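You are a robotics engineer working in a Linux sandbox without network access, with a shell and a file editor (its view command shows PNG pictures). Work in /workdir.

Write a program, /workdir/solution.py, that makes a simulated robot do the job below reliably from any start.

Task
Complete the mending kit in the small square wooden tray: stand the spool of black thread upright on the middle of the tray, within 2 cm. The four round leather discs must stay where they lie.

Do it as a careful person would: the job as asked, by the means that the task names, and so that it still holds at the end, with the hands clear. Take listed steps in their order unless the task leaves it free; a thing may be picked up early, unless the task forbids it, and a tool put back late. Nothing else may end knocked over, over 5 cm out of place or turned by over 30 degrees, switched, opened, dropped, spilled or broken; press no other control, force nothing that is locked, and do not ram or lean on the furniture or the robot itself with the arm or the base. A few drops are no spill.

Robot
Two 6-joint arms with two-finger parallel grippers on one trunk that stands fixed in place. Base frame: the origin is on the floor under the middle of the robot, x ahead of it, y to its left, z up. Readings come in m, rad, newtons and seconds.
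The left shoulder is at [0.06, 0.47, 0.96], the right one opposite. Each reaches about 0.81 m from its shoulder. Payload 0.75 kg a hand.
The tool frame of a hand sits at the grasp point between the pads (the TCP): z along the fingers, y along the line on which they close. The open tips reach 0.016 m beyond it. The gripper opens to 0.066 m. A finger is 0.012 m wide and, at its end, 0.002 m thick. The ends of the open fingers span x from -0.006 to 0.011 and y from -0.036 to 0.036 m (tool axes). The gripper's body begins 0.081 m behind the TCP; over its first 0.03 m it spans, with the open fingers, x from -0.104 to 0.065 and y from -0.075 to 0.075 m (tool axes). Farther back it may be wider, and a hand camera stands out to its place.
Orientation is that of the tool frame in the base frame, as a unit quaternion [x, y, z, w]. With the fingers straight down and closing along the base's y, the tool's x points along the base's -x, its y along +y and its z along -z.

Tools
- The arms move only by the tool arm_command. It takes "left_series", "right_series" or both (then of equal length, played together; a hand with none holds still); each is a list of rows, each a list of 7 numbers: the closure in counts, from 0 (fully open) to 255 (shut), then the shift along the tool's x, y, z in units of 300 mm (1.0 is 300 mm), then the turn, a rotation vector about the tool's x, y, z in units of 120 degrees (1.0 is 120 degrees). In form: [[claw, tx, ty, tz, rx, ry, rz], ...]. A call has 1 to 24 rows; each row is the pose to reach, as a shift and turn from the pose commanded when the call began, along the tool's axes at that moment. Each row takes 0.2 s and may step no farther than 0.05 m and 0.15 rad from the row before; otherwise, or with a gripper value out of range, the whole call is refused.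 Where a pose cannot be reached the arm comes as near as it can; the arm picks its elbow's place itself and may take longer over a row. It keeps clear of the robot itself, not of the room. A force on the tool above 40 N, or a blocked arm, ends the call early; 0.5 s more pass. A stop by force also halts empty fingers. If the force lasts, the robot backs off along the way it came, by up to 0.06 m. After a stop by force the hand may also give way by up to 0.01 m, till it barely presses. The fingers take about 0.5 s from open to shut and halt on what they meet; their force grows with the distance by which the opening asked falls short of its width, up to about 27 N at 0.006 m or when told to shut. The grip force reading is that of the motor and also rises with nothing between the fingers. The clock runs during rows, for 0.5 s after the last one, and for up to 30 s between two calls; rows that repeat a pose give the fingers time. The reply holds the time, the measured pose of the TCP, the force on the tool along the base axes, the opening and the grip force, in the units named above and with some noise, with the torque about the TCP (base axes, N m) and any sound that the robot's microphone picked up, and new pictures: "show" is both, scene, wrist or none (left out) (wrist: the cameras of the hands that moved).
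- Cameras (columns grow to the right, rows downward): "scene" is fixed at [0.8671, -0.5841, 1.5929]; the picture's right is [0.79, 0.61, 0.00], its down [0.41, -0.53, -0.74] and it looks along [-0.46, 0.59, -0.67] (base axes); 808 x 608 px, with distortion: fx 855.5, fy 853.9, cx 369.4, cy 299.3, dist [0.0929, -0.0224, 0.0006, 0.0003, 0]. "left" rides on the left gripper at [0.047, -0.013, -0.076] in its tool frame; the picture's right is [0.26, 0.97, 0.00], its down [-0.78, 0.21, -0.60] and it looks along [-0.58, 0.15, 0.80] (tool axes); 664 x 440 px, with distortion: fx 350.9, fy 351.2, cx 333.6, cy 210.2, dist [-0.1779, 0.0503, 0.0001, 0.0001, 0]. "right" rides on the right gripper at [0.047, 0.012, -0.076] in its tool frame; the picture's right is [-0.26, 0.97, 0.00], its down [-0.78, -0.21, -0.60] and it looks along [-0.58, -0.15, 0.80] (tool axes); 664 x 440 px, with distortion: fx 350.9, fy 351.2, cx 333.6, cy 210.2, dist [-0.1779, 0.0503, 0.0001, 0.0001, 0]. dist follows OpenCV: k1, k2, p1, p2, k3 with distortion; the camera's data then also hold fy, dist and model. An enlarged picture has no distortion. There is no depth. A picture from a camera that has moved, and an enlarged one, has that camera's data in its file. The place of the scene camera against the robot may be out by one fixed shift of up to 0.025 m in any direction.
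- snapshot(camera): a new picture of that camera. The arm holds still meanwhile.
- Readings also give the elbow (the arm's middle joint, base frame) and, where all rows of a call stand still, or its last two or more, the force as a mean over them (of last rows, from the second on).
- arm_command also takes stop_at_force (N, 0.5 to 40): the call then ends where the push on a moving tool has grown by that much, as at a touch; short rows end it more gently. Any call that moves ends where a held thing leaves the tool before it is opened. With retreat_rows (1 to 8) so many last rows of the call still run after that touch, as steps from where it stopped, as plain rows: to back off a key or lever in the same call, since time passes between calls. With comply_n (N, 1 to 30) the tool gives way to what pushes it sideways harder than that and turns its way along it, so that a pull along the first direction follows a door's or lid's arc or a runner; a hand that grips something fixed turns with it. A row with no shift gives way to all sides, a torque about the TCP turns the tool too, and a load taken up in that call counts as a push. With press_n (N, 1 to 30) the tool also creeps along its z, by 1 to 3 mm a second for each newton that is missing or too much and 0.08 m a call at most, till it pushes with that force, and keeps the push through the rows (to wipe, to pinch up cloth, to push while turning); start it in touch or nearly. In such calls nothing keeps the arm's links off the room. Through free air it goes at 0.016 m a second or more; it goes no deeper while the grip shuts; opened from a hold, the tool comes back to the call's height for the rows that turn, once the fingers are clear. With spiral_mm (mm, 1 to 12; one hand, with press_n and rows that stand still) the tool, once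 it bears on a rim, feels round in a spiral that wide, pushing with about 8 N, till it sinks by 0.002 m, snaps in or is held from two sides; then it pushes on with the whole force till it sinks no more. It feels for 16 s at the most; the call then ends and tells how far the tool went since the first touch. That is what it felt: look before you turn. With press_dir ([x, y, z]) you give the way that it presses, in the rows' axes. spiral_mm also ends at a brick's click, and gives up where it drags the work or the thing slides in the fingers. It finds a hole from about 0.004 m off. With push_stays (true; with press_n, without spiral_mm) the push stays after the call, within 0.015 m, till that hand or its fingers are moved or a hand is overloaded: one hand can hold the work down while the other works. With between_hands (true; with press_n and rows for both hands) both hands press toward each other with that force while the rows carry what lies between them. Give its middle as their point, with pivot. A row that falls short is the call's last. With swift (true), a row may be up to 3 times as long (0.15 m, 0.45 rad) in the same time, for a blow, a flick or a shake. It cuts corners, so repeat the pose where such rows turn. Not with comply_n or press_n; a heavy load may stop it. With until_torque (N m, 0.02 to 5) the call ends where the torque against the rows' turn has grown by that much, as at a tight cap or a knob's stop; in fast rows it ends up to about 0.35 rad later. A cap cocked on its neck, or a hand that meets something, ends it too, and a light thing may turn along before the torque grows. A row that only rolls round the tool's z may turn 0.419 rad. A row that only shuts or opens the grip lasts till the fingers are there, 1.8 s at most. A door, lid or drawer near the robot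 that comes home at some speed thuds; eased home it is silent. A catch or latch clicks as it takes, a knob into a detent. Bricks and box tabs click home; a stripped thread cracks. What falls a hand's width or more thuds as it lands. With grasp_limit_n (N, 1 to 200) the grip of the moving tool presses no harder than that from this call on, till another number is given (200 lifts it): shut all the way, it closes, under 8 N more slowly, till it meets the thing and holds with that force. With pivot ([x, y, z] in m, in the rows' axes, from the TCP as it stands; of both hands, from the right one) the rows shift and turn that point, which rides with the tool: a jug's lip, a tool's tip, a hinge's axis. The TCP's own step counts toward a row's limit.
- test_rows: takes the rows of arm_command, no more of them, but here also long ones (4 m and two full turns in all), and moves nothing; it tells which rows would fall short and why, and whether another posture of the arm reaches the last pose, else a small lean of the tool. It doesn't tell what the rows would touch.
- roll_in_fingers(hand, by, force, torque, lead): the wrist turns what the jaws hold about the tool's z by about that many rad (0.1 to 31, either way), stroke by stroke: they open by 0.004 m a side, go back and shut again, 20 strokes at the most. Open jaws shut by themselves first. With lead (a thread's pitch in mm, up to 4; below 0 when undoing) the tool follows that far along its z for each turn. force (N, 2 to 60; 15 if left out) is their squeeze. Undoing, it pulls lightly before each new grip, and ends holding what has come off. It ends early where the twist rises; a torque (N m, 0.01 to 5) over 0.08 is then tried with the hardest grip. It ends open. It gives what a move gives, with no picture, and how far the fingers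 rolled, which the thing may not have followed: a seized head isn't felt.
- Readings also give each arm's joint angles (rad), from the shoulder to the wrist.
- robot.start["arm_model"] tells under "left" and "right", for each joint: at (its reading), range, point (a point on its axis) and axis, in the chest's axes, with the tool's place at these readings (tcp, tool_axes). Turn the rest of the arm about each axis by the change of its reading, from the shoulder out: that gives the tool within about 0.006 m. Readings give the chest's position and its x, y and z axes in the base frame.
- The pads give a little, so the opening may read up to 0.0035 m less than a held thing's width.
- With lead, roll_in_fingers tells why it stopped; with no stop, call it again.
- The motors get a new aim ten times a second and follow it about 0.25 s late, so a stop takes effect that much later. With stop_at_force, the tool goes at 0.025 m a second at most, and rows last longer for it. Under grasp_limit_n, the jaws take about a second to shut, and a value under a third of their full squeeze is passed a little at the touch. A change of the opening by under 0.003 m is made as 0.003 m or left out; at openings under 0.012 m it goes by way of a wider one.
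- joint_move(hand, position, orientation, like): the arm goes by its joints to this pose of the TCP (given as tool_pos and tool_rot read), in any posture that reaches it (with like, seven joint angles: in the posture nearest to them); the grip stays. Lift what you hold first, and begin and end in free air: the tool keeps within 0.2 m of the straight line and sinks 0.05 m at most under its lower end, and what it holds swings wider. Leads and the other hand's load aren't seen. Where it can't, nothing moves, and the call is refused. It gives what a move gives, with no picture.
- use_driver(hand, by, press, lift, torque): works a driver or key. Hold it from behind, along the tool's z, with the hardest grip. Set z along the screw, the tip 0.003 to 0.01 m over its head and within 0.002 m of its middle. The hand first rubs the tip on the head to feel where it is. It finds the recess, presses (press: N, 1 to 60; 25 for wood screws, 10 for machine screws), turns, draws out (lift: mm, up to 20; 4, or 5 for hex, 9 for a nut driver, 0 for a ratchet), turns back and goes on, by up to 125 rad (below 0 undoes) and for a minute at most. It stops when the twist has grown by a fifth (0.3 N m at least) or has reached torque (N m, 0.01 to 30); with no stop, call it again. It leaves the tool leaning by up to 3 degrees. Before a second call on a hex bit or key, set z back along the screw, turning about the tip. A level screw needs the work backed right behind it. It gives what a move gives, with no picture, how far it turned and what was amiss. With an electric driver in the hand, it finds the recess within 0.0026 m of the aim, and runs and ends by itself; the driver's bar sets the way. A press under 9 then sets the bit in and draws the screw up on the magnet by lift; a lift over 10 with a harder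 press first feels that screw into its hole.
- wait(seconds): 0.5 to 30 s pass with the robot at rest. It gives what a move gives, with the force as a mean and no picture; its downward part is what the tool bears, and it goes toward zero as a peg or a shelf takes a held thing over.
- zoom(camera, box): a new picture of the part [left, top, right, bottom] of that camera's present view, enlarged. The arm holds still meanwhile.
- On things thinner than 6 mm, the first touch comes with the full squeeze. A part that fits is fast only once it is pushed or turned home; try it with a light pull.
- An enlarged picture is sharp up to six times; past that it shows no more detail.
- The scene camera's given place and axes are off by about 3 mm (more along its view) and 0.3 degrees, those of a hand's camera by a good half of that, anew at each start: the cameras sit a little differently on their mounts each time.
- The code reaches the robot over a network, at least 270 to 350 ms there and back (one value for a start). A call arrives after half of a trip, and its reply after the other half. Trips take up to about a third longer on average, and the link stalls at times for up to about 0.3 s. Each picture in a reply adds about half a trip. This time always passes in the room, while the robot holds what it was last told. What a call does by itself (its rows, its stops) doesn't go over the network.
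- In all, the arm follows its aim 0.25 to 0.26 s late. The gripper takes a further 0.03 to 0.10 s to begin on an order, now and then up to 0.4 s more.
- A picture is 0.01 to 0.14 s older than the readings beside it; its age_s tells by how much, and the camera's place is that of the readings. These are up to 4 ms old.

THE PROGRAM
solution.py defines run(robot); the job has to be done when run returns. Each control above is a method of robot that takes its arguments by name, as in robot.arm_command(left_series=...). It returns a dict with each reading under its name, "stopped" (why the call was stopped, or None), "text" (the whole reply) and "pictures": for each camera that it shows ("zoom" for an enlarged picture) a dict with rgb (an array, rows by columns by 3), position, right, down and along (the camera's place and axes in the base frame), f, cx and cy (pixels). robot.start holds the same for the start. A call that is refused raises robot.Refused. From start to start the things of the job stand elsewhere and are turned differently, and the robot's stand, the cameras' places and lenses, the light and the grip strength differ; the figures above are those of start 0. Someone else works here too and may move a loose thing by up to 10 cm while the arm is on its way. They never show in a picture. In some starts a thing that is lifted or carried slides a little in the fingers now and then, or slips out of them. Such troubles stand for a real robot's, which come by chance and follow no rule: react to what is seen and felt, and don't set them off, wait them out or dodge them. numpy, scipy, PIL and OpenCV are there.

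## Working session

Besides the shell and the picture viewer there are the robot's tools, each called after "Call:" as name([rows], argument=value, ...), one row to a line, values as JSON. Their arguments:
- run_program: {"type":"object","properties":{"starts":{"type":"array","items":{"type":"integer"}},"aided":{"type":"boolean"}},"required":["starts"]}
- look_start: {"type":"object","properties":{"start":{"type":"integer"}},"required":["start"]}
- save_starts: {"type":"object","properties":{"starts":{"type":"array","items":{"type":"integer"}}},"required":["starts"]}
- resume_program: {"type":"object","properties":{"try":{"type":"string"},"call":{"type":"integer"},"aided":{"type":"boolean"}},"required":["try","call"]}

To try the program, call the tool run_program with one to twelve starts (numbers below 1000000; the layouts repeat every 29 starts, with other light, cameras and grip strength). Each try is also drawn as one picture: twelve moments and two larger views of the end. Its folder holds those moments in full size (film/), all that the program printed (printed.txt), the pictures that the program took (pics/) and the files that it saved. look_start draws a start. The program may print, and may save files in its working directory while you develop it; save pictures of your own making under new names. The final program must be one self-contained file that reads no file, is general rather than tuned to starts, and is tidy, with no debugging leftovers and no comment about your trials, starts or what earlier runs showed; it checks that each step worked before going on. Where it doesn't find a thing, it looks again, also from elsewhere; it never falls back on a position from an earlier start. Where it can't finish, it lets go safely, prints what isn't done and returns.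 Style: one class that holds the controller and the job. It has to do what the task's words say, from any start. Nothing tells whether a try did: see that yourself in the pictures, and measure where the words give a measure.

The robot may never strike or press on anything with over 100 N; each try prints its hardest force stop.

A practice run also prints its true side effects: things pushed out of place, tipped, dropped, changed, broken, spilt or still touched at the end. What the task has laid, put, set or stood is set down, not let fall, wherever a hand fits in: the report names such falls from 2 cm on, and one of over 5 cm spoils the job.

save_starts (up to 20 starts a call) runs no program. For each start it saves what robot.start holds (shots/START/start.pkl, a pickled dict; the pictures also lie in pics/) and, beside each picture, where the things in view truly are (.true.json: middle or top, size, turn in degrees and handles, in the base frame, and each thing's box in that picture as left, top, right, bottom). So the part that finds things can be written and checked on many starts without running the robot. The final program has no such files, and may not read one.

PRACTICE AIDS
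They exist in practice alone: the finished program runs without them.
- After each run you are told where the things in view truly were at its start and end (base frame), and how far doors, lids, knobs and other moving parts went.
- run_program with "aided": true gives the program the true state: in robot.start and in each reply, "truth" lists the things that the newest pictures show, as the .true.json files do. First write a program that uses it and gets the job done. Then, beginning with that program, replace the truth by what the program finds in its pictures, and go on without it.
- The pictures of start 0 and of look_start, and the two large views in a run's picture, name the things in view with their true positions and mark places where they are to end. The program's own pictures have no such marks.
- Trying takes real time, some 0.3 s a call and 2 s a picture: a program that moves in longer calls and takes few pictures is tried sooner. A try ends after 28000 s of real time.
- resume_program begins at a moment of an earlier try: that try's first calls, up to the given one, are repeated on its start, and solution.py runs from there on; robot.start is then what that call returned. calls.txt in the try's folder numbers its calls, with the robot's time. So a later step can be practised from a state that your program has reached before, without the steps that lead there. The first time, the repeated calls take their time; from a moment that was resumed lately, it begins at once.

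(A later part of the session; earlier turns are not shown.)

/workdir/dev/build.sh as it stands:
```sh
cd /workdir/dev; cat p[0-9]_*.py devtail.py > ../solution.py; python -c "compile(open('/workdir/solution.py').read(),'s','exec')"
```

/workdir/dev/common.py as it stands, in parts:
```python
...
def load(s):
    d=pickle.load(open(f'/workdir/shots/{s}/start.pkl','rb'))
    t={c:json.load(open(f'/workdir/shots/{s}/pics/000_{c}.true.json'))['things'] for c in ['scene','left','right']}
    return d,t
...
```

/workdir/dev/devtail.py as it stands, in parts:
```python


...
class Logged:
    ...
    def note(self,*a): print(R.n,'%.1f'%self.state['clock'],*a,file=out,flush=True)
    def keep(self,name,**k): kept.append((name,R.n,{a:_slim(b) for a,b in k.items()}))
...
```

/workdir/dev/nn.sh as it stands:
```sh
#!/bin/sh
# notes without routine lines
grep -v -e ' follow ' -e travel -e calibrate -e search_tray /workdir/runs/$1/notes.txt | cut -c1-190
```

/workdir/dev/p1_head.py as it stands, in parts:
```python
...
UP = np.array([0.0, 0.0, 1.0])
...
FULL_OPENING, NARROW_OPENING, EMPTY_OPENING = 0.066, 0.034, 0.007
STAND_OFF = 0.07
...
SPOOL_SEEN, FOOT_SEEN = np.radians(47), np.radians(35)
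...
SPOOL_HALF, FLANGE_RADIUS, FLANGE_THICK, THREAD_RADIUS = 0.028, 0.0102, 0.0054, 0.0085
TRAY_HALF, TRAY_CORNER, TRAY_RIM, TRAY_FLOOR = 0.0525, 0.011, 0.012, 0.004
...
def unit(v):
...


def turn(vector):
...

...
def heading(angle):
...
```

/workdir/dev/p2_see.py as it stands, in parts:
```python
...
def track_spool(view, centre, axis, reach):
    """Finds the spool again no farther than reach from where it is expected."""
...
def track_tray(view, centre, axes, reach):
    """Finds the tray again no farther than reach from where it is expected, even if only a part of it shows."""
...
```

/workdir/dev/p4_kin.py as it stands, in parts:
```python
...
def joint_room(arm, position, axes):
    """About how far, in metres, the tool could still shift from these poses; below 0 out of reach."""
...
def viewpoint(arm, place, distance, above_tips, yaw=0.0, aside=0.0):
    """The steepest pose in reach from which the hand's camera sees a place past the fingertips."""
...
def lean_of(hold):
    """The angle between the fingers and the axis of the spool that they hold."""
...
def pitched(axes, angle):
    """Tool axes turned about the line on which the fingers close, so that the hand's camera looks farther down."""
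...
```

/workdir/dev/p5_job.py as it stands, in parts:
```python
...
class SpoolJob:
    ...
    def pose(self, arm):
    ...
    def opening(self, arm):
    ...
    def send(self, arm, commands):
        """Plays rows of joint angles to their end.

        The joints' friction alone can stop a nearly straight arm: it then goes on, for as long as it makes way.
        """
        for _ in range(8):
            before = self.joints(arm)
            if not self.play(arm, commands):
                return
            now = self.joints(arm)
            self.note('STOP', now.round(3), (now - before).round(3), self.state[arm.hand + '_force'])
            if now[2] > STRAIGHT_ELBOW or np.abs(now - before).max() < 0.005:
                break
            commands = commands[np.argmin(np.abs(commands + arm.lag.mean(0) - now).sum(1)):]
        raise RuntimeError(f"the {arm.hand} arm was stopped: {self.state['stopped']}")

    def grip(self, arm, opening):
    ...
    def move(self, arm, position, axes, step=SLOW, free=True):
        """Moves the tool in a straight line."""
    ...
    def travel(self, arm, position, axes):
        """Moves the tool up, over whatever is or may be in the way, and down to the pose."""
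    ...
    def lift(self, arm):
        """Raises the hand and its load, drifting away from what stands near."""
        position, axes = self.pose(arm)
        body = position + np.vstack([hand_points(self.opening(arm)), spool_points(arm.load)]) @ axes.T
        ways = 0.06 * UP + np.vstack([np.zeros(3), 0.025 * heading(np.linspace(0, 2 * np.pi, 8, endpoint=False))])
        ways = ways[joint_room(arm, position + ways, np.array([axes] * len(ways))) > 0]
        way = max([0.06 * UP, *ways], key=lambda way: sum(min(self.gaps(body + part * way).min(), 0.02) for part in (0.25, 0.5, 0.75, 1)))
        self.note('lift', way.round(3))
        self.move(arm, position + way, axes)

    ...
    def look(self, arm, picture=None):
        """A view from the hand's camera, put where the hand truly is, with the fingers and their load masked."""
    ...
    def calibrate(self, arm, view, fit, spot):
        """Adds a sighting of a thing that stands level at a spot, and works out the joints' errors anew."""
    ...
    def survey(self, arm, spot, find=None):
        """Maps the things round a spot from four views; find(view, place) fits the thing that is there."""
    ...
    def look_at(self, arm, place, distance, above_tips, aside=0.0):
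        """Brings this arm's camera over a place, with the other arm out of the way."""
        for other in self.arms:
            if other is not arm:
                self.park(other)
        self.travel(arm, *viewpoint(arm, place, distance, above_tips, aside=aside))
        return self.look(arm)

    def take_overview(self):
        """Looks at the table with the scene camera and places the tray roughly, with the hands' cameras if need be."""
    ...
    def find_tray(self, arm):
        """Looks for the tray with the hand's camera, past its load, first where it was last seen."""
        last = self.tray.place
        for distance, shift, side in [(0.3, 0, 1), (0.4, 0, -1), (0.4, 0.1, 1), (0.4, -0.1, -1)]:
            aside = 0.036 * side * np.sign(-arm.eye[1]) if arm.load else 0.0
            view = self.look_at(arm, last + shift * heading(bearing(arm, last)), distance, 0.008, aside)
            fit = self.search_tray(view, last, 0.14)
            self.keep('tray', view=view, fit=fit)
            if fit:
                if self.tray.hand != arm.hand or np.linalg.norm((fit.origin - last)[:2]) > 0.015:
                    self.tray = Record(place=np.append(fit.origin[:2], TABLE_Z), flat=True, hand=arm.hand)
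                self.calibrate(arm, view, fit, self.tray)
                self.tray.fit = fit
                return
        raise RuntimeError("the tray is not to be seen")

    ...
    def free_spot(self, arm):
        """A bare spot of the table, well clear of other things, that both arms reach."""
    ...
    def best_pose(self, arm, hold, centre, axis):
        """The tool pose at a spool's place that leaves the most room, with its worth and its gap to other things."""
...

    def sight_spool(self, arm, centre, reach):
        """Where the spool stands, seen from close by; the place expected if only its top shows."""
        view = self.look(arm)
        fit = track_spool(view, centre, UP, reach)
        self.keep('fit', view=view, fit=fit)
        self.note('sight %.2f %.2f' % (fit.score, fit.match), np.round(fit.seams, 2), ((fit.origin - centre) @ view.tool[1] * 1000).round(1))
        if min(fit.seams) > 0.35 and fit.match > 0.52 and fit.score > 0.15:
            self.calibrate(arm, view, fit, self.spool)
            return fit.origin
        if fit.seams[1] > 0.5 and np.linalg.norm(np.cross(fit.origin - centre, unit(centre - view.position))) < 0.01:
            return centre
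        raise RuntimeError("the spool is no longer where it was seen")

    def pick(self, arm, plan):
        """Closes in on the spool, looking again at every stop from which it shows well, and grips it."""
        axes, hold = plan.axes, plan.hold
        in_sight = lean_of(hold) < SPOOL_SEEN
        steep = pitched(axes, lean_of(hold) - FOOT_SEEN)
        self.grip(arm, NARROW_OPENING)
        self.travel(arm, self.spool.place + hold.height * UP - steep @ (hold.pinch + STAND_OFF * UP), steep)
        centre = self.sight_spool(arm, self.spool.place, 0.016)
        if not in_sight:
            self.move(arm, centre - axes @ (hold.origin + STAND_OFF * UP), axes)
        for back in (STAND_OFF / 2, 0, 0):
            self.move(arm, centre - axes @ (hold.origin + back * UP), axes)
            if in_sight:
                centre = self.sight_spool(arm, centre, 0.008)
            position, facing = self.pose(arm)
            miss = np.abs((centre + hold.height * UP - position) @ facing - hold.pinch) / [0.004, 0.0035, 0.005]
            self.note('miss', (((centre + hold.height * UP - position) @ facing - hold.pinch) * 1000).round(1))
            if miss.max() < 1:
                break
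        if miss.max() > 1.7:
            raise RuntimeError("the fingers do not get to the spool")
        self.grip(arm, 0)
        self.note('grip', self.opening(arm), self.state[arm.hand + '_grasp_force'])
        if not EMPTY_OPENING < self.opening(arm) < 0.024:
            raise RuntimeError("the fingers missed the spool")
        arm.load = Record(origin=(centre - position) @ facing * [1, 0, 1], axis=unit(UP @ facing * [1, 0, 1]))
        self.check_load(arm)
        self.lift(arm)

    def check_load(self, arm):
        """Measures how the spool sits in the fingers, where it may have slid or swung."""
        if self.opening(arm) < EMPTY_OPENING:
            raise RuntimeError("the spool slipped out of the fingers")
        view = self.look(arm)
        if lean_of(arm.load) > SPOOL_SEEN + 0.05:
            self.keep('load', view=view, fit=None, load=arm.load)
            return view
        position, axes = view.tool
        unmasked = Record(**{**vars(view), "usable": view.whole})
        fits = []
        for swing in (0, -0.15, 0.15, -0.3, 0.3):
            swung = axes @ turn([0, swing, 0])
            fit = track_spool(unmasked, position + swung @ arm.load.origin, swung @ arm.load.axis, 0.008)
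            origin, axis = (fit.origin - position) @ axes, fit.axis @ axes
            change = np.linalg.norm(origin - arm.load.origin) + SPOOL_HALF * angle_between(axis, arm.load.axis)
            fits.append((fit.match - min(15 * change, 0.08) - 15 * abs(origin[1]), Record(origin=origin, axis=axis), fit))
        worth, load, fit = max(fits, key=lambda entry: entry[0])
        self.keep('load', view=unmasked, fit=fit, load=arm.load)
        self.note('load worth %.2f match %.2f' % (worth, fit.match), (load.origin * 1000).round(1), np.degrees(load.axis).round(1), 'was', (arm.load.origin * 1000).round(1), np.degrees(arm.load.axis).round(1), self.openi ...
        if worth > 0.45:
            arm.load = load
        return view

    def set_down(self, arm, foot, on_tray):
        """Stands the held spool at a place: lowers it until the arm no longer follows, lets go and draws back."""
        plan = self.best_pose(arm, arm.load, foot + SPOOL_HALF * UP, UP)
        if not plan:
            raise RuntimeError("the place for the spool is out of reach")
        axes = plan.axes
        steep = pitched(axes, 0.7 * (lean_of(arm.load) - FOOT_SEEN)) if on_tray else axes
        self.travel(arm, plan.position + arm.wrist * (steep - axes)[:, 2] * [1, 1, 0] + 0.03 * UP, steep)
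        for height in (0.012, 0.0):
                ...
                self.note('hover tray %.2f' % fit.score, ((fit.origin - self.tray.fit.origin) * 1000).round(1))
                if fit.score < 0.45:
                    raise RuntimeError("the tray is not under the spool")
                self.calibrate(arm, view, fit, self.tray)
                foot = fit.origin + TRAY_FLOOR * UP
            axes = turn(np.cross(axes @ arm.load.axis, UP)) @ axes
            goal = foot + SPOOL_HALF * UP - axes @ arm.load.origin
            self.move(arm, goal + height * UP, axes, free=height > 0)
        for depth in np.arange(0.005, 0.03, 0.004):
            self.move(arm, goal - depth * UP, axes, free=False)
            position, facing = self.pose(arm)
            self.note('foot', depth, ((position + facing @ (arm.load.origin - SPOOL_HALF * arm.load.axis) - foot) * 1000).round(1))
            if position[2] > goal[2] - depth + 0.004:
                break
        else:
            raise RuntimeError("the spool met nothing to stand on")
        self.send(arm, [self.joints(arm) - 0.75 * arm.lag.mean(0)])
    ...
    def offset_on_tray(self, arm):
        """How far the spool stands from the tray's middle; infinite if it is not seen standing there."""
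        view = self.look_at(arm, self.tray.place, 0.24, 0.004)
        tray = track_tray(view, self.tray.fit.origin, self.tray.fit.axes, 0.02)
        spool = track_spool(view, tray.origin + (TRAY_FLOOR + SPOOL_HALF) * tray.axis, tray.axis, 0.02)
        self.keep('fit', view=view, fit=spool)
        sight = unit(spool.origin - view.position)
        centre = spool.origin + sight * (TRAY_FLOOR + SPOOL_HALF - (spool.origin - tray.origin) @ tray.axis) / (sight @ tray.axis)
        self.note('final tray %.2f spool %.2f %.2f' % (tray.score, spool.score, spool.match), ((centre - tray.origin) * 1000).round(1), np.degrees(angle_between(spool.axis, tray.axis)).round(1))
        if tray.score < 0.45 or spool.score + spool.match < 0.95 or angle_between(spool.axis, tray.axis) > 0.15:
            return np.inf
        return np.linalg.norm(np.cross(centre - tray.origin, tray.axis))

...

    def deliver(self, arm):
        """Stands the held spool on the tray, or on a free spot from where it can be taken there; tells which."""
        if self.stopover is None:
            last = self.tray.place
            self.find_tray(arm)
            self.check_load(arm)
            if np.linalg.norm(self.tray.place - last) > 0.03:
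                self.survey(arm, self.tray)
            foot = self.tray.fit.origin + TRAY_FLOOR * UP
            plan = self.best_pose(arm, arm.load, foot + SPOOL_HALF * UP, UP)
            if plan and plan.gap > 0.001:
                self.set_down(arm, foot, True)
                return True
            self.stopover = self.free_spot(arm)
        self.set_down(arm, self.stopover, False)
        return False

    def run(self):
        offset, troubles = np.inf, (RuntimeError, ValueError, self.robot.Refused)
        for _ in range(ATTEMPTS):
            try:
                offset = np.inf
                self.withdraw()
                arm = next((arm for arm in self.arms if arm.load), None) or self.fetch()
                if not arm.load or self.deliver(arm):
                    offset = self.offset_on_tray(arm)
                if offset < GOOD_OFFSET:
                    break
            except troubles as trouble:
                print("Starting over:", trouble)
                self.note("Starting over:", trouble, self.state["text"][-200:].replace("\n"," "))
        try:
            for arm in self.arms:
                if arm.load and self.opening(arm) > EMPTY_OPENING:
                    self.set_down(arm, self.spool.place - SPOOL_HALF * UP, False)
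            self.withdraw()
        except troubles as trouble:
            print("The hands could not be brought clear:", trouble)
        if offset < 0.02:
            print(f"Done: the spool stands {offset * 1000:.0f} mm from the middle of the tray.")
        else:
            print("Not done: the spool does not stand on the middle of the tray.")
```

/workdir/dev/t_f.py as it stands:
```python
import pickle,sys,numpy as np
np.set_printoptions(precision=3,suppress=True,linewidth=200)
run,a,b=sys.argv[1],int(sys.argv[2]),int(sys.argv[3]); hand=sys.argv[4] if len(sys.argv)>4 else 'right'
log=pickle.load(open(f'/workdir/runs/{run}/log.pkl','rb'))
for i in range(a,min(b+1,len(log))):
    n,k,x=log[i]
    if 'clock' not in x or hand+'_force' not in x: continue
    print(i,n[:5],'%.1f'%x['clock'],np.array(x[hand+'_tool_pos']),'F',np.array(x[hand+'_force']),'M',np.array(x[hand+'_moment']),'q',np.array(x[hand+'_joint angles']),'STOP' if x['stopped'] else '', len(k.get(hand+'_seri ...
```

View /workdir/dev/m.png

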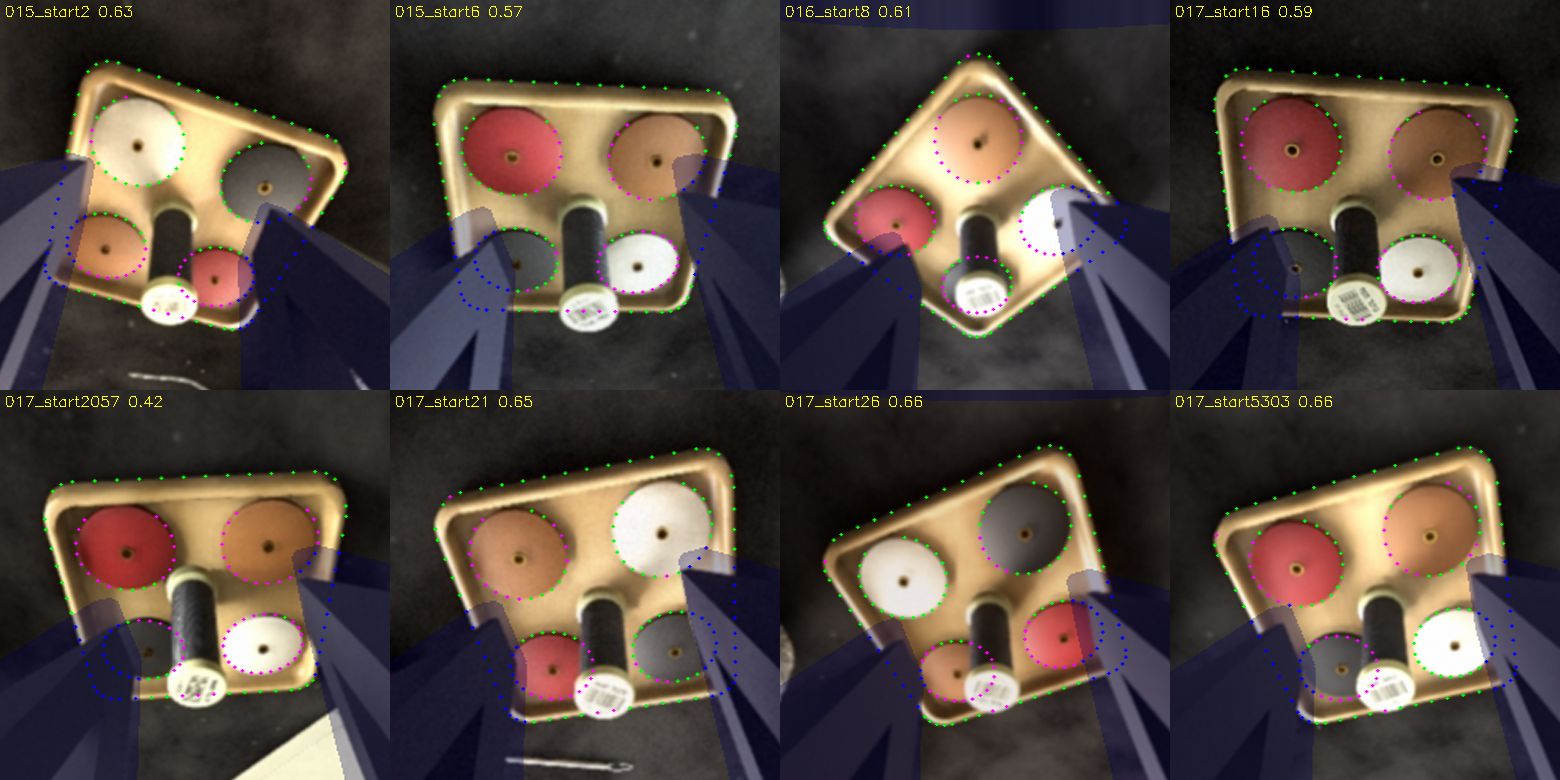

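```bash
cd /workdir/dev && cp p5_job.py old/p5_job_017.py && python - <<'E'
s=open('p5_job.py').read()
def between(a,b,new):
    global s
    i=s.index(a); j=s.index(b,i); s=s[:i]+new+s[j:]
s=s.replace("""        self.travel(arm, *viewpoint(arm, place, distance, above_tips, aside=aside))
        return self.look(arm)""","""        self.travel(arm, *viewpoint(arm, place, distance, above_tips, aside=aside))
        if arm.claw and not arm.load:
            self.grip(arm, FULL_OPENING)
        return self.look(arm)""")
s=s.replace("""                self.tray.fit = fit
""","""                self.tray.axes = turn(np.cross(fit.axis, UP)) @ fit.axes
""")
between("    def sight_spool","    def check_load",'''    def sight_spool(self, arm, centre, reach):
        """Where the spool is, seen from close by; the place expected if only one of its ends shows."""
        view = self.look(arm)
        fit = track_spool(view, centre, UP, reach)
        self.keep('fit', view=view, fit=fit)
        self.note('sight %.2f %.2f' % (fit.score, fit.match), np.round(fit.seams, 2), ((fit.origin - centre) @ view.tool[1] * 1000).round(1))
        if min(fit.seams) > 0.45 and fit.match > 0.58 and fit.score > 0.3:
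            self.calibrate(arm, view, fit, self.spool)
            return fit.origin
        if max(fit.seams) > 0.5 and np.linalg.norm(np.cross(fit.origin - centre, unit(centre - view.position))) < 0.007:
            return centre
        raise RuntimeError("the spool is no longer where it was seen")

    def pick(self, arm, plan):
        """Closes in on the spool, looking again on the way, grips it and lifts it."""
        axes, hold = plan.axes, plan.hold
        steep = pitched(axes, lean_of(hold) - FOOT_SEEN)
        self.grip(arm, NARROW_OPENING)
        self.travel(arm, self.spool.place + hold.height * UP - steep @ (hold.pinch + STAND_OFF * UP), steep)
        centre = self.sight_spool(arm, self.spool.place, 0.016)
        in_sight = lean_of(hold) < SPOOL_SEEN
        if not in_sight:
            self.move(arm, centre - axes @ (hold.origin + STAND_OFF * UP), axes)
        self.move(arm, centre - axes @ (hold.origin + STAND_OFF / 2 * UP), axes)
        if in_sight:
            centre = self.sight_spool(arm, centre, 0.008)
        for tolerance in (1, 1.3, 1.7):
            self.move(arm, centre - axes @ hold.origin, axes)
            position, facing = self.pose(arm)
            miss = (centre + hold.height * UP - position) @ facing - hold.pinch
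            self.note('miss', (miss * 1000).round(1))
            if np.all(np.abs(miss) < tolerance * np.array([0.004, 0.0035, 0.005])):
                break
        else:
            raise RuntimeError("the fingers do not get to the spool")
        self.grip(arm, 0)
        self.note('grip', self.opening(arm), self.state[arm.hand + '_grasp_force'])
        if not EMPTY_OPENING < self.opening(arm) < 0.024:
            raise RuntimeError("the fingers missed the spool")
        arm.load = Record(origin=(centre - position) @ facing * [1, 0, 1], axis=unit(UP @ facing * [1, 0, 1]))
        self.lift(arm)

''')
between("    def set_down","        for depth in np.arange(0.005",'''    def hover(self, arm, foot):
        """Brings the held spool over a place, with the camera looking down; gives the plan for standing it, or None."""
        plan = self.best_pose(arm, arm.load, foot + SPOOL_HALF * UP, UP)
        if not plan or plan.gap < 0.001:
            return None
        steep = pitched(plan.axes, 0.7 * (lean_of(arm.load) - FOOT_SEEN))
        self.travel(arm, plan.position + arm.wrist * (steep - plan.axes)[:, 2] * [1, 1, 0] + 0.03 * UP, steep)
        plan.view = self.check_load(arm)
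        return plan

    def set_down(self, arm, foot, axes):
        """Stands the spool that hovers over a place: lowers it till the arm no longer follows, lets go and draws back."""
        for height in (0.012, 0.0):
            axes = turn(np.cross(axes @ arm.load.axis, UP)) @ axes
            goal = foot + SPOOL_HALF * UP - axes @ arm.load.origin
            self.move(arm, goal + height * UP, axes, free=height > 0)
            if height:
                self.check_load(arm)
''')
s=s.replace("tray = track_tray(view, self.tray.fit.origin, self.tray.fit.axes, 0.02)","tray = track_tray(view, self.tray.place, self.tray.axes, 0.02)")
s=s.replace("if tray.score < 0.45 or spool","if tray.score < 0.4 or spool")
between("    def deliver","    def run(",'''    def put_on_tray(self, arm):
        """Stands the held spool on the tray, looking for that anew if it is not under the spool; tells if it could."""
        for surprised in (False, True):
            if surprised:
                self.find_tray(arm)
                self.survey(arm, self.tray)
            plan = self.hover(arm, self.tray.place + TRAY_FLOOR * UP)
            if not plan:
                return False
            fit = track_tray(plan.view, self.tray.place, self.tray.axes, 0.02)
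            self.keep('tray', view=plan.view, fit=fit)
            self.note('hover tray %.2f' % fit.score, ((fit.origin - self.tray.place) * 1000).round(1))
            if fit.score > 0.45:
                self.calibrate(arm, plan.view, fit, self.tray)
                break
        self.set_down(arm, (fit.origin if fit.score > 0.45 else self.tray.place) + TRAY_FLOOR * UP, plan.axes)
        return True

    def put_aside(self, arm):
        """Stands the held spool on a free spot, from where it is easier to take."""
        spot = self.free_spot(arm) if self.stopover is None else self.stopover
        plan, self.stopover = self.hover(arm, spot), None
        if not plan:
            raise RuntimeError("there is no room for the hand at the free spot")
        self.set_down(arm, spot, plan.axes)

''')
s=s.replace("""                if not arm.load or self.deliver(arm):
                    offset = self.offset_on_tray(arm)
""","""                if arm.load and not (self.stopover is None and self.put_on_tray(arm)):
                    self.put_aside(arm)
                else:
                    offset = self.offset_on_tray(arm)
""")
s=s.replace("""                    self.set_down(arm, self.spool.place - SPOOL_HALF * UP, False)
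""","""                    self.stopover = self.spool.place - SPOOL_HALF * UP
                    self.put_aside(arm)
""")
open('p5_job.py','w').write(s)
E
sh build.sh; python -c "import sys; sys.path.insert(0,'/workdir'); import solution"
```

```text
(no output)
```

Call:
run_program(starts=[20,2057,1029,6001,6002,6003], aided=true)

```text
start 20: the program ran to its end; ended at 96 s after 50 calls; force stops 4, the hardest at 40 N; side effects: none; picture: runs/018_start20/film.png
truly, at the start (base frame, m): thread spool middle [0.629, -0.107, 0.778], turned -36.0 degrees; wooden tray top [0.494, 0.02, 0.754], turned 127.0 degrees; leather disc middle [0.456, 0.025, 0.756], turned 127.0 degrees; leather disc middle [0.499, 0.058, 0.756], turned 127.0 degrees; wooden tray middle [0.494, 0.02, 0.756], turned 127.0 degrees; leather disc middle [0.488, -0.018, 0.756], turned 127.0 degrees; leather disc middle [0.531, 0.015, 0.756], turned 127.0 degrees; yarn end middle [0.481, -0.215, 0.751]; wool needle middle [0.569, 0.053, 0.751], turned 113.0 degrees; banded yarn skein middle [0.542, -0.111, 0.774]; part-used yarn skein middle [0.571, -0.187, 0.769]; yarn skein middle [0.61, -0.031, 0.77]; sewing needle middle [0.66, -0.185, 0.842], turned 175.0 degrees; sewing needle middle [0.671, -0.2, 0.845], turned 175.0 degrees; steel pin middle [0.685, -0.2, 0.845], turned 175.0 degrees; steel pin middle [0.688, -0.195, 0.842], turned 175.0 degrees
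truly, at the end (base frame, m): thread spool middle [0.496, 0.022, 0.782], turned -3.0 degrees; wooden tray top [0.494, 0.02, 0.754], turned 127.0 degrees; yarn end middle [0.481, -0.215, 0.751]
Done: the spool stands 3 mm from the middle of the tray.

start 2057: the program ran to its end; ended at 97 s after 47 calls; force stops 0; side effects: none; picture: runs/018_start2057/film.png
truly, at the start (base frame, m): thread spool middle [0.671, -0.112, 0.778], turned 175.0 degrees; wooden tray top [0.475, 0.092, 0.754], turned 40.0 degrees; leather disc middle [0.437, 0.095, 0.756], turned 40.0 degrees; leather disc middle [0.478, 0.13, 0.756], turned 40.0 degrees; wooden tray middle [0.475, 0.092, 0.756], turned 40.0 degrees; leather disc middle [0.472, 0.054, 0.756], turned 40.0 degrees; leather disc middle [0.513, 0.089, 0.756], turned 40.0 degrees; yarn end middle [0.488, -0.092, 0.751]; part-used yarn skein middle [0.572, -0.136, 0.769]; sewing needle middle [0.635, -0.197, 0.842], turned 130.0 degrees; thread end middle [0.659, -0.224, 0.835]; banded yarn skein middle [0.605, -0.062, 0.774]; pincushion middle [0.653, -0.216, 0.816], turned 130.0 degrees; clear lid middle [0.578, -0.304, 0.752], turned 85.0 degrees; stem glass middle [0.653, -0.216, 0.795], turned -90.0 degrees; yarn tangle middle [0.638, -0.16, 0.762]
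truly, at the end (base frame, m): thread spool middle [0.474, 0.094, 0.782], turned -154.0 degrees; wooden tray top [0.475, 0.092, 0.754], turned 40.0 degrees; satin band middle [0.572, -0.471, 0.77], its own corners [[0.561, -0.415, 0.789], [0.557, -0.508, 0.789], [0.587, -0.517, 0.75], [0.58, -0.429, 0.789]], 26% lying open; masked display head middle [0.716, -0.562, 0.91], turned -90.0 degrees
Done: the spool stands 2 mm from the middle of the tray.

start 1029: the program ran to its end; ended at 90 s after 46 calls; force stops 0; side effects: none; picture: runs/018_start1029/film.png
truly, at the start (base frame, m): thread spool middle [0.653, -0.123, 0.778], turned 134.0 degrees; wooden tray top [0.432, -0.023, 0.754], turned -70.0 degrees; yarn end middle [0.481, -0.215, 0.751]; leather disc middle [0.416, -0.058, 0.756], turned -70.0 degrees; banded yarn skein middle [0.542, -0.111, 0.774]; part-used yarn skein middle [0.571, -0.187, 0.769]; leather disc middle [0.467, -0.039, 0.756], turned -70.0 degrees; wooden tray middle [0.432, -0.023, 0.756], turned -70.0 degrees; leather disc middle [0.397, -0.007, 0.756], turned -70.0 degrees; leather disc middle [0.448, 0.011, 0.756], turned -70.0 degrees; sewing needle middle [0.66, -0.185, 0.842], turned 175.0 degrees; yarn tangle middle [0.635, -0.157, 0.762]; pincushion middle [0.685, -0.186, 0.816], turned 175.0 degrees; thread end middle [0.695, -0.187, 0.835]; yarn skein middle [0.61, -0.031, 0.77]; stem glass middle [0.685, -0.186, 0.795], turned -45.0 degrees
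truly, at the end (base frame, m): thread spool middle [0.432, -0.022, 0.782], turned 91.0 degrees; wooden tray top [0.432, -0.023, 0.754], turned -70.0 degrees; yarn end middle [0.481, -0.215, 0.751]
Done: the spool stands 2 mm from the middle of the tray.

start 6001: the program ran to its end; ended at 92 s after 48 calls; force stops 3, the hardest at 40 N; side effects: none; picture: runs/018_start6001/film.png
truly, at the start (base frame, m): thread spool middle [0.671, -0.112, 0.778], turned 175.0 degrees; wooden tray top [0.475, 0.092, 0.754], turned 40.0 degrees; yarn end middle [0.488, -0.092, 0.751]; sewing needle middle [0.633, -0.216, 0.845], turned 130.0 degrees; sewing needle middle [0.635, -0.197, 0.842], turned 130.0 degrees; steel pin middle [0.643, -0.226, 0.845], turned 130.0 degrees; part-used yarn skein middle [0.572, -0.136, 0.769]; steel pin middle [0.646, -0.229, 0.845], turned 130.0 degrees; thread end middle [0.659, -0.224, 0.835]; clear lid middle [0.578, -0.304, 0.752], turned 85.0 degrees; pincushion middle [0.653, -0.216, 0.816], turned 130.0 degrees; stem glass middle [0.653, -0.216, 0.795], turned -90.0 degrees; banded yarn skein middle [0.605, -0.062, 0.774]; leather disc middle [0.437, 0.095, 0.756], turned 40.0 degrees; yarn tangle middle [0.638, -0.16, 0.762]; leather disc middle [0.472, 0.054, 0.756], turned 40.0 degrees
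truly, at the end (base frame, m): thread spool middle [0.479, 0.091, 0.782], turned -156.0 degrees; wooden tray top [0.475, 0.092, 0.754], turned 40.0 degrees; satin band middle [0.572, -0.471, 0.77], its own corners [[0.561, -0.415, 0.789], [0.557, -0.508, 0.789], [0.587, -0.517, 0.75], [0.58, -0.429, 0.789]], 26% lying open; satin band middle [0.602, -0.452, 0.77], its own corners [[0.587, -0.409, 0.75], [0.589, -0.488, 0.789], [0.621, -0.493, 0.789], [0.618, -0.417, 0.789]], 29% lying open; masked display head middle [0.716, -0.562, 0.91], turned -90.0 degrees; clear lid middle [0.578, -0.304, 0.752], turned 85.0 degrees; clear box middle [0.655, -0.35, 0.79], turned 96.0 degrees; steel pin middle [0.643, -0.226, 0.845], turned 130.0 degrees; steel pin middle [0.646, -0.229, 0.845], turned 130.0 degrees
Done: the spool stands 4 mm from the middle of the tray.

start 6002: the program ran to its end; ended at 93 s after 47 calls; force stops 0; side effects: none; picture: runs/018_start6002/film.png
truly, at the start (base frame, m): thread spool middle [0.675, -0.116, 0.778], turned -34.0 degrees; wooden tray top [0.452, -0.091, 0.754], turned 142.0 degrees; yarn end middle [0.516, -0.25, 0.751]; part-used yarn skein middle [0.606, -0.222, 0.769]; sewing needle middle [0.695, -0.22, 0.842], turned 175.0 degrees; sewing needle middle [0.707, -0.236, 0.845], turned 175.0 degrees; banded yarn skein middle [0.578, -0.146, 0.774]; leather disc middle [0.447, -0.053, 0.756], turned 142.0 degrees; steel pin middle [0.721, -0.235, 0.845], turned 175.0 degrees; leather disc middle [0.457, -0.129, 0.756], turned 142.0 degrees; steel pin middle [0.725, -0.235, 0.845], turned 175.0 degrees; steel pin middle [0.723, -0.23, 0.842], turned 175.0 degrees; steel pin middle [0.729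, -0.233, 0.84], turned 175.0 degrees; leather disc middle [0.414, -0.096, 0.756], turned 142.0 degrees; thread end middle [0.731, -0.222, 0.835]; pincushion middle [0.72, -0.221, 0.816], turned 175.0 degrees
truly, at the end (base frame, m): thread spool middle [0.453, -0.086, 0.782], turned -108.0 degrees; wooden tray top [0.452, -0.091, 0.754], turned 142.0 degrees; yarn end middle [0.516, -0.25, 0.751]
Done: the spool stands 5 mm from the middle of the tray.

start 6003: the program ran to its end; ended at 88 s after 46 calls; force stops 0; side effects: none; picture: runs/018_start6003/film.png
truly, at the start (base frame, m): thread spool middle [0.605, -0.057, 0.778], turned 150.0 degrees; wooden tray top [0.422, 0.036, 0.754], turned -137.0 degrees; yarn end middle [0.445, -0.18, 0.751]; banded yarn skein middle [0.507, -0.075, 0.774]; part-used yarn skein middle [0.536, -0.152, 0.769]; leather disc middle [0.421, -0.002, 0.756], turned -137.0 degrees; sewing needle middle [0.624, -0.15, 0.842], turned 175.0 degrees; sewing needle middle [0.636, -0.165, 0.845], turned 175.0 degrees; leather disc middle [0.384, 0.037, 0.756], turned -137.0 degrees; wooden tray middle [0.422, 0.036, 0.756], turned -137.0 degrees; leather disc middle [0.46, 0.035, 0.756], turned -137.0 degrees; steel pin middle [0.65, -0.165, 0.845], turned 175.0 degrees; steel pin middle [0.652, -0.159, 0.842], turned 175.0 degrees; steel pin middle [0.654, -0.165, 0.845], turned 175.0 degrees; yarn tangle middle [0.6, -0.122, 0.762]; steel pin middle [0.658, -0.162, 0.84], turned 175.0 degrees
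truly, at the end (base frame, m): thread spool middle [0.422, 0.037, 0.782], turned 135.0 degrees; wooden tray top [0.422, 0.036, 0.754], turned -137.0 degrees; yarn end middle [0.445, -0.18, 0.751]
Done: the spool stands 0 mm from the middle of the tray.
```

```bash
cd /workdir/dev && for s in 20 6001; do sh nn.sh 018_start$s | cut -c1-150; echo; done; grep -h -e "hover tray" -e "sight" /workdir/runs/018_*/notes.txt; python t_f.py 018_start20 27 46
```

```text
5 9.4 zoom 0.78 -> 0.68 0.76 [ 0.653 -0.11   0.777] [ 0.654 -0.109  0.775]
23 37.4 plan right lean 34.0 0.017 | gap 0.024 room 0.020 yaw -13 | gap 0.061 room 0.025 yaw 3
26 44.4 sight 0.72 0.87 [0.9  0.89] [ 1.7  2.1 -5.4]
28 47.6 sight 0.68 0.78 [0.82 0.77] [-0.  -0.4 -0.3]
29 50.8 miss [-1.6  1.5  0.4]
30 52.7 grip 0.0143 33.4
30 52.7 lift [0.018 0.018 0.06 ]
32 58.3 STOP [ 0.696  1.073  0.56  -0.218  0.918  0.297] [ 0.042 -0.077  0.113  0.047 -0.045 -0.085] [-27.6, -22.9, 0.1]
33 60.0 STOP [ 0.717  1.038  0.597 -0.192  0.885  0.239] [ 0.021 -0.035  0.037  0.026 -0.033 -0.058] [-27.8, -24.4, -1.7]
34 61.5 STOP [ 0.726  1.019  0.646 -0.187  0.862  0.237] [ 0.009 -0.019  0.049  0.005 -0.023 -0.002] [-26.4, -23.2, -1.2]
35 63.0 STOP [ 0.737  1.004  0.661 -0.175  0.86   0.213] [ 0.011 -0.015  0.015  0.012 -0.002 -0.024] [-25.8, -24.1, -1.9]
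37 66.2 load worth 0.60 match 0.65 [13.2 -1.2 16.6] [-33.3  -0.4 -46.6] was [12.3  0.  17.5] [-31.7  -0.  -47.7] 0.0143
37 66.2 hover tray 0.60 [-3.5 -1.8  4.2]
39 70.0 load worth 0.57 match 0.61 [12.3 -1.  15.7] [-32.7  -0.4 -47.1] was [13.2 -1.2 16.6] [-33.3  -0.4 -46.6] 0.0143
41 75.1 foot 0.005 [ 1.3  0.6 -1.6]
42 76.8 foot 0.009000000000000001 [ 2.5  1.9 -2.5]
44 80.1 released [1.5 0.4 0.9]
48 88.0 final tray 0.65 spool 0.66 0.75 [ 2.1  2.1 32. ] 1.3

5 9.1 zoom 0.80 -> 0.65 0.66 [ 0.675 -0.098  0.771] [ 0.675 -0.097  0.772]
23 36.5 plan right lean 46.0 0.02 | gap 0.013 room 0.003 yaw -27 | gap 0.067 room 0.020 yaw -17
26 42.9 sight 0.71 0.83 [0.87 0.9 ] [ 3.4 -1.1 -6.3]
28 46.8 sight 0.33 0.57 [0.3  0.83] [ 0.1  1.4 -1.8]
29 49.9 miss [-0.9 -0.   1.7]
30 51.7 grip 0.0161 31.8
30 51.7 lift [ 0.018 -0.018  0.06 ]
32 57.0 STOP [ 0.653  1.042  0.663 -0.492  0.812  0.691] [ 0.06  -0.035  0.01   0.035  0.035 -0.046] [-11.2, -9.0, 0.4]
33 58.7 STOP [ 0.691  1.011  0.667 -0.48   0.808  0.677] [ 0.038 -0.031  0.004  0.012 -0.004 -0.014] [-13.3, -11.8, -1.7]
34 60.2 STOP [ 0.688  1.005  0.679 -0.483  0.798  0.679] [-0.003 -0.006  0.012 -0.003 -0.01   0.002] [12.6, 12.2, 1.5]
36 64.7 load worth 0.48 match 0.57 [17.5 -1.8 19.4] [-41.5  -1.7 -39.4] was [17.9  0.  22.6] [-41.1  -0.  -39.9] 0.0161
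36 64.7 hover tray 0.88 [-5.1 -2.4  4.7]
38 68.6 load worth 0.52 match 0.58 [18.5 -0.8 18.2] [-42.4  -0.7 -38.5] was [17.5 -1.8 19.4] [-41.5  -1.7 -39.4] 0.0161
40 73.1 foot 0.005 [ 1.1  0.3 -0.9]
42 76.2 released [ 2.3 -0.8  2.3]
46 84.1 final tray 0.78 spool 0.59 0.75 [ 3.4 -1.5 32. ] 0.3

26 42.9 sight 0.64 0.85 [0.95 0.91] [ 1.9  1.  -3. ]
28 46.9 sight 0.59 0.67 [0.85 0.46] [-0.5  0.6 -1.6]
34 61.9 hover tray 0.60 [-4.9  1.   2.1]
26 44.4 sight 0.72 0.87 [0.9  0.89] [ 1.7  2.1 -5.4]
28 47.6 sight 0.68 0.78 [0.82 0.77] [-0.  -0.4 -0.3]
37 66.2 hover tray 0.60 [-3.5 -1.8  4.2]
26 46.7 sight 0.49 0.82 [0.89 0.84] [ 5.6 -1.7 -5.5]
28 50.9 sight 0.19 0.53 [0.29 0.8 ] [ 0.3  1.  -2.4]
33 65.0 hover tray 0.82 [-5.9 -3.1  4.3]
26 42.9 sight 0.71 0.83 [0.87 0.9 ] [ 3.4 -1.1 -6.3]
28 46.8 sight 0.33 0.57 [0.3  0.83] [ 0.1  1.4 -1.8]
36 64.7 hover tray 0.88 [-5.1 -2.4  4.7]
26 44.0 sight 0.52 0.90 [0.96 0.95] [ 0.9  0.4 -2.6]
28 47.7 sight 0.53 0.83 [0.92 0.85] [-0.7 -0.2 -2. ]
34 62.9 hover tray 0.71 [-5.  -3.8  0.8]
26 42.0 sight 0.75 0.89 [0.95 0.92] [ 2.9 -1.7 -3.1]
28 45.9 sight 0.61 0.76 [0.83 0.76] [-0.4 -0.  -0.4]
33 58.5 hover tray 0.72 [-3.6 -1.3  2.1]
27 arm_c 47.6 [ 0.61  -0.091  0.834] F [-20.4 -16.    3.4] M [-0.28  0.17 -0.08] q [ 0.663  0.906  0.     1.019 -0.344  0.634  0.499]  7
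29 arm_c 50.8 [ 0.626 -0.089  0.801] F [-24.2 -17.7   4.2] M [ 0.13 -0.25  0.07] q [ 0.649  1.028  0.     0.888 -0.328  0.646  0.469]  8
30 arm_c 52.7 [ 0.627 -0.088  0.801] F [-23.7 -17.1   4. ] M [ 0.18 -0.25  0.09] q [ 0.648  1.033  0.     0.878 -0.318  0.649  0.463]  4
31 arm_c 56.3 [ 0.648 -0.073  0.859] F [-24.9 -20.   -0.1] M [ 0.11 -0.26  0.07] q [ 0.654  1.15   0.     0.447 -0.265  0.963  0.382]  13
32 arm_c 58.3 [ 0.621 -0.045  0.87 ] F [-27.6 -22.9   0.1] M [ 0.25 -0.13  0.07] q [ 0.696  1.073  0.     0.56  -0.218  0.918  0.297] STOP 16
33 arm_c 60.0 [ 0.61  -0.029  0.882] F [-27.8 -24.4  -1.7] M [ 0.28 -0.17  0.05] q [ 0.717  1.038  0.     0.597 -0.192  0.885  0.239] STOP 13
34 arm_c 61.5 [ 0.603 -0.025  0.878] F [-26.4 -23.2  -1.2] M [ 0.27 -0.12  0.08] q [ 0.726  1.019  0.     0.646 -0.187  0.862  0.237] STOP 12
35 arm_c 63.0 [ 0.596 -0.02   0.882] F [-25.8 -24.1  -1.9] M [ 0.26 -0.09  0.06] q [ 0.737  1.004  0.     0.661 -0.175  0.86   0.213] STOP 12
36 arm_c 66.2 [0.493 0.041 0.851] F [1.5 2.3 5.8] M [-0.32  0.21  0.01] q [ 0.871  0.86   0.     1.052 -0.017  0.578 -0.061]  11
38 arm_c 70.0 [0.482 0.039 0.82 ] F [4.4 4.3 5.3] M [-0.21  0.33 -0.06] q [ 0.883  0.88   0.     1.127 -0.031  0.489 -0.068]  8
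40 arm_c 73.4 [0.481 0.04  0.806] F [-10.6 -12.6   5.2] M [-0.19  0.01  0.02] q [ 0.883  0.906  0.     1.121 -0.021  0.476 -0.063]  5
41 arm_c 75.1 [0.481 0.04  0.803] F [-12.6 -15.8   6.1] M [ 0.07  0.09 -0.07] q [ 0.883  0.911  0.     1.119 -0.024  0.473 -0.065]  4
42 arm_c 76.8 [0.482 0.041 0.803] F [-13.7 -18.3   9.6] M [-0.35  0.4  -0.07] q [ 0.883  0.915  0.     1.117 -0.024  0.464 -0.065]  4
43 arm_c 78.2 [0.484 0.042 0.804] F [ 7.8 11.4 -1.4] M [-0.32  0.12  0.01] q [ 0.881  0.916  0.     1.114 -0.024  0.456 -0.065]  2
44 arm_c 80.1 [0.484 0.041 0.804] F [-4.4 -2.9 -1.8] M [ 0.2  -0.31  0.04] q [ 0.881  0.916  0.     1.114 -0.019  0.461 -0.07 ]  4
45 arm_c 83.4 [0.461 0.008 0.864] F [15.4 17.4 -4.8] M [-0.09  0.08  0.01] q [ 0.873  0.672  0.     1.37  -0.005  0.435 -0.091]  12
46 arm_c 85.9 [ 0.437 -0.002  0.888] F [-19.1 -26.7  -2.8] M [ 0.3  -0.08  0.03] q [ 0.922  0.869  0.     0.782 -0.093  1.319  0.079]  8
```

```bash
cd /workdir/dev && python - <<'E'
s=open('p5_job.py').read()
i=s.index("        ways = 0.06 * UP + np.vstack"); j=s.index("        self.note('lift'")
s=s[:i]+'''        ways = 0.06 * UP + np.vstack([np.zeros(3), 0.025 * heading(np.linspace(0, 2 * np.pi, 8, endpoint=False))])
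        room = joint_room(arm, position + ways, np.array([axes] * len(ways)))
        gaps = [[self.gaps(body + part * way).min() for part in (0.25, 0.5, 0.75, 1)] for way in ways]
        way = ways[np.argmax(np.minimum(gaps, 0.014).sum(1) + 0.5 * np.minimum(room, 0.022) + 10 * np.minimum(room, 0))]
'''+s[j:]
s=s.replace("        for _ in range(8):\n            before","        for _ in range(12):\n            before")
open('p5_job.py','w').write(s)
E
sh build.sh; python -c "import sys; sys.path.insert(0,'/workdir'); import solution"
```

```text
(no output)
```

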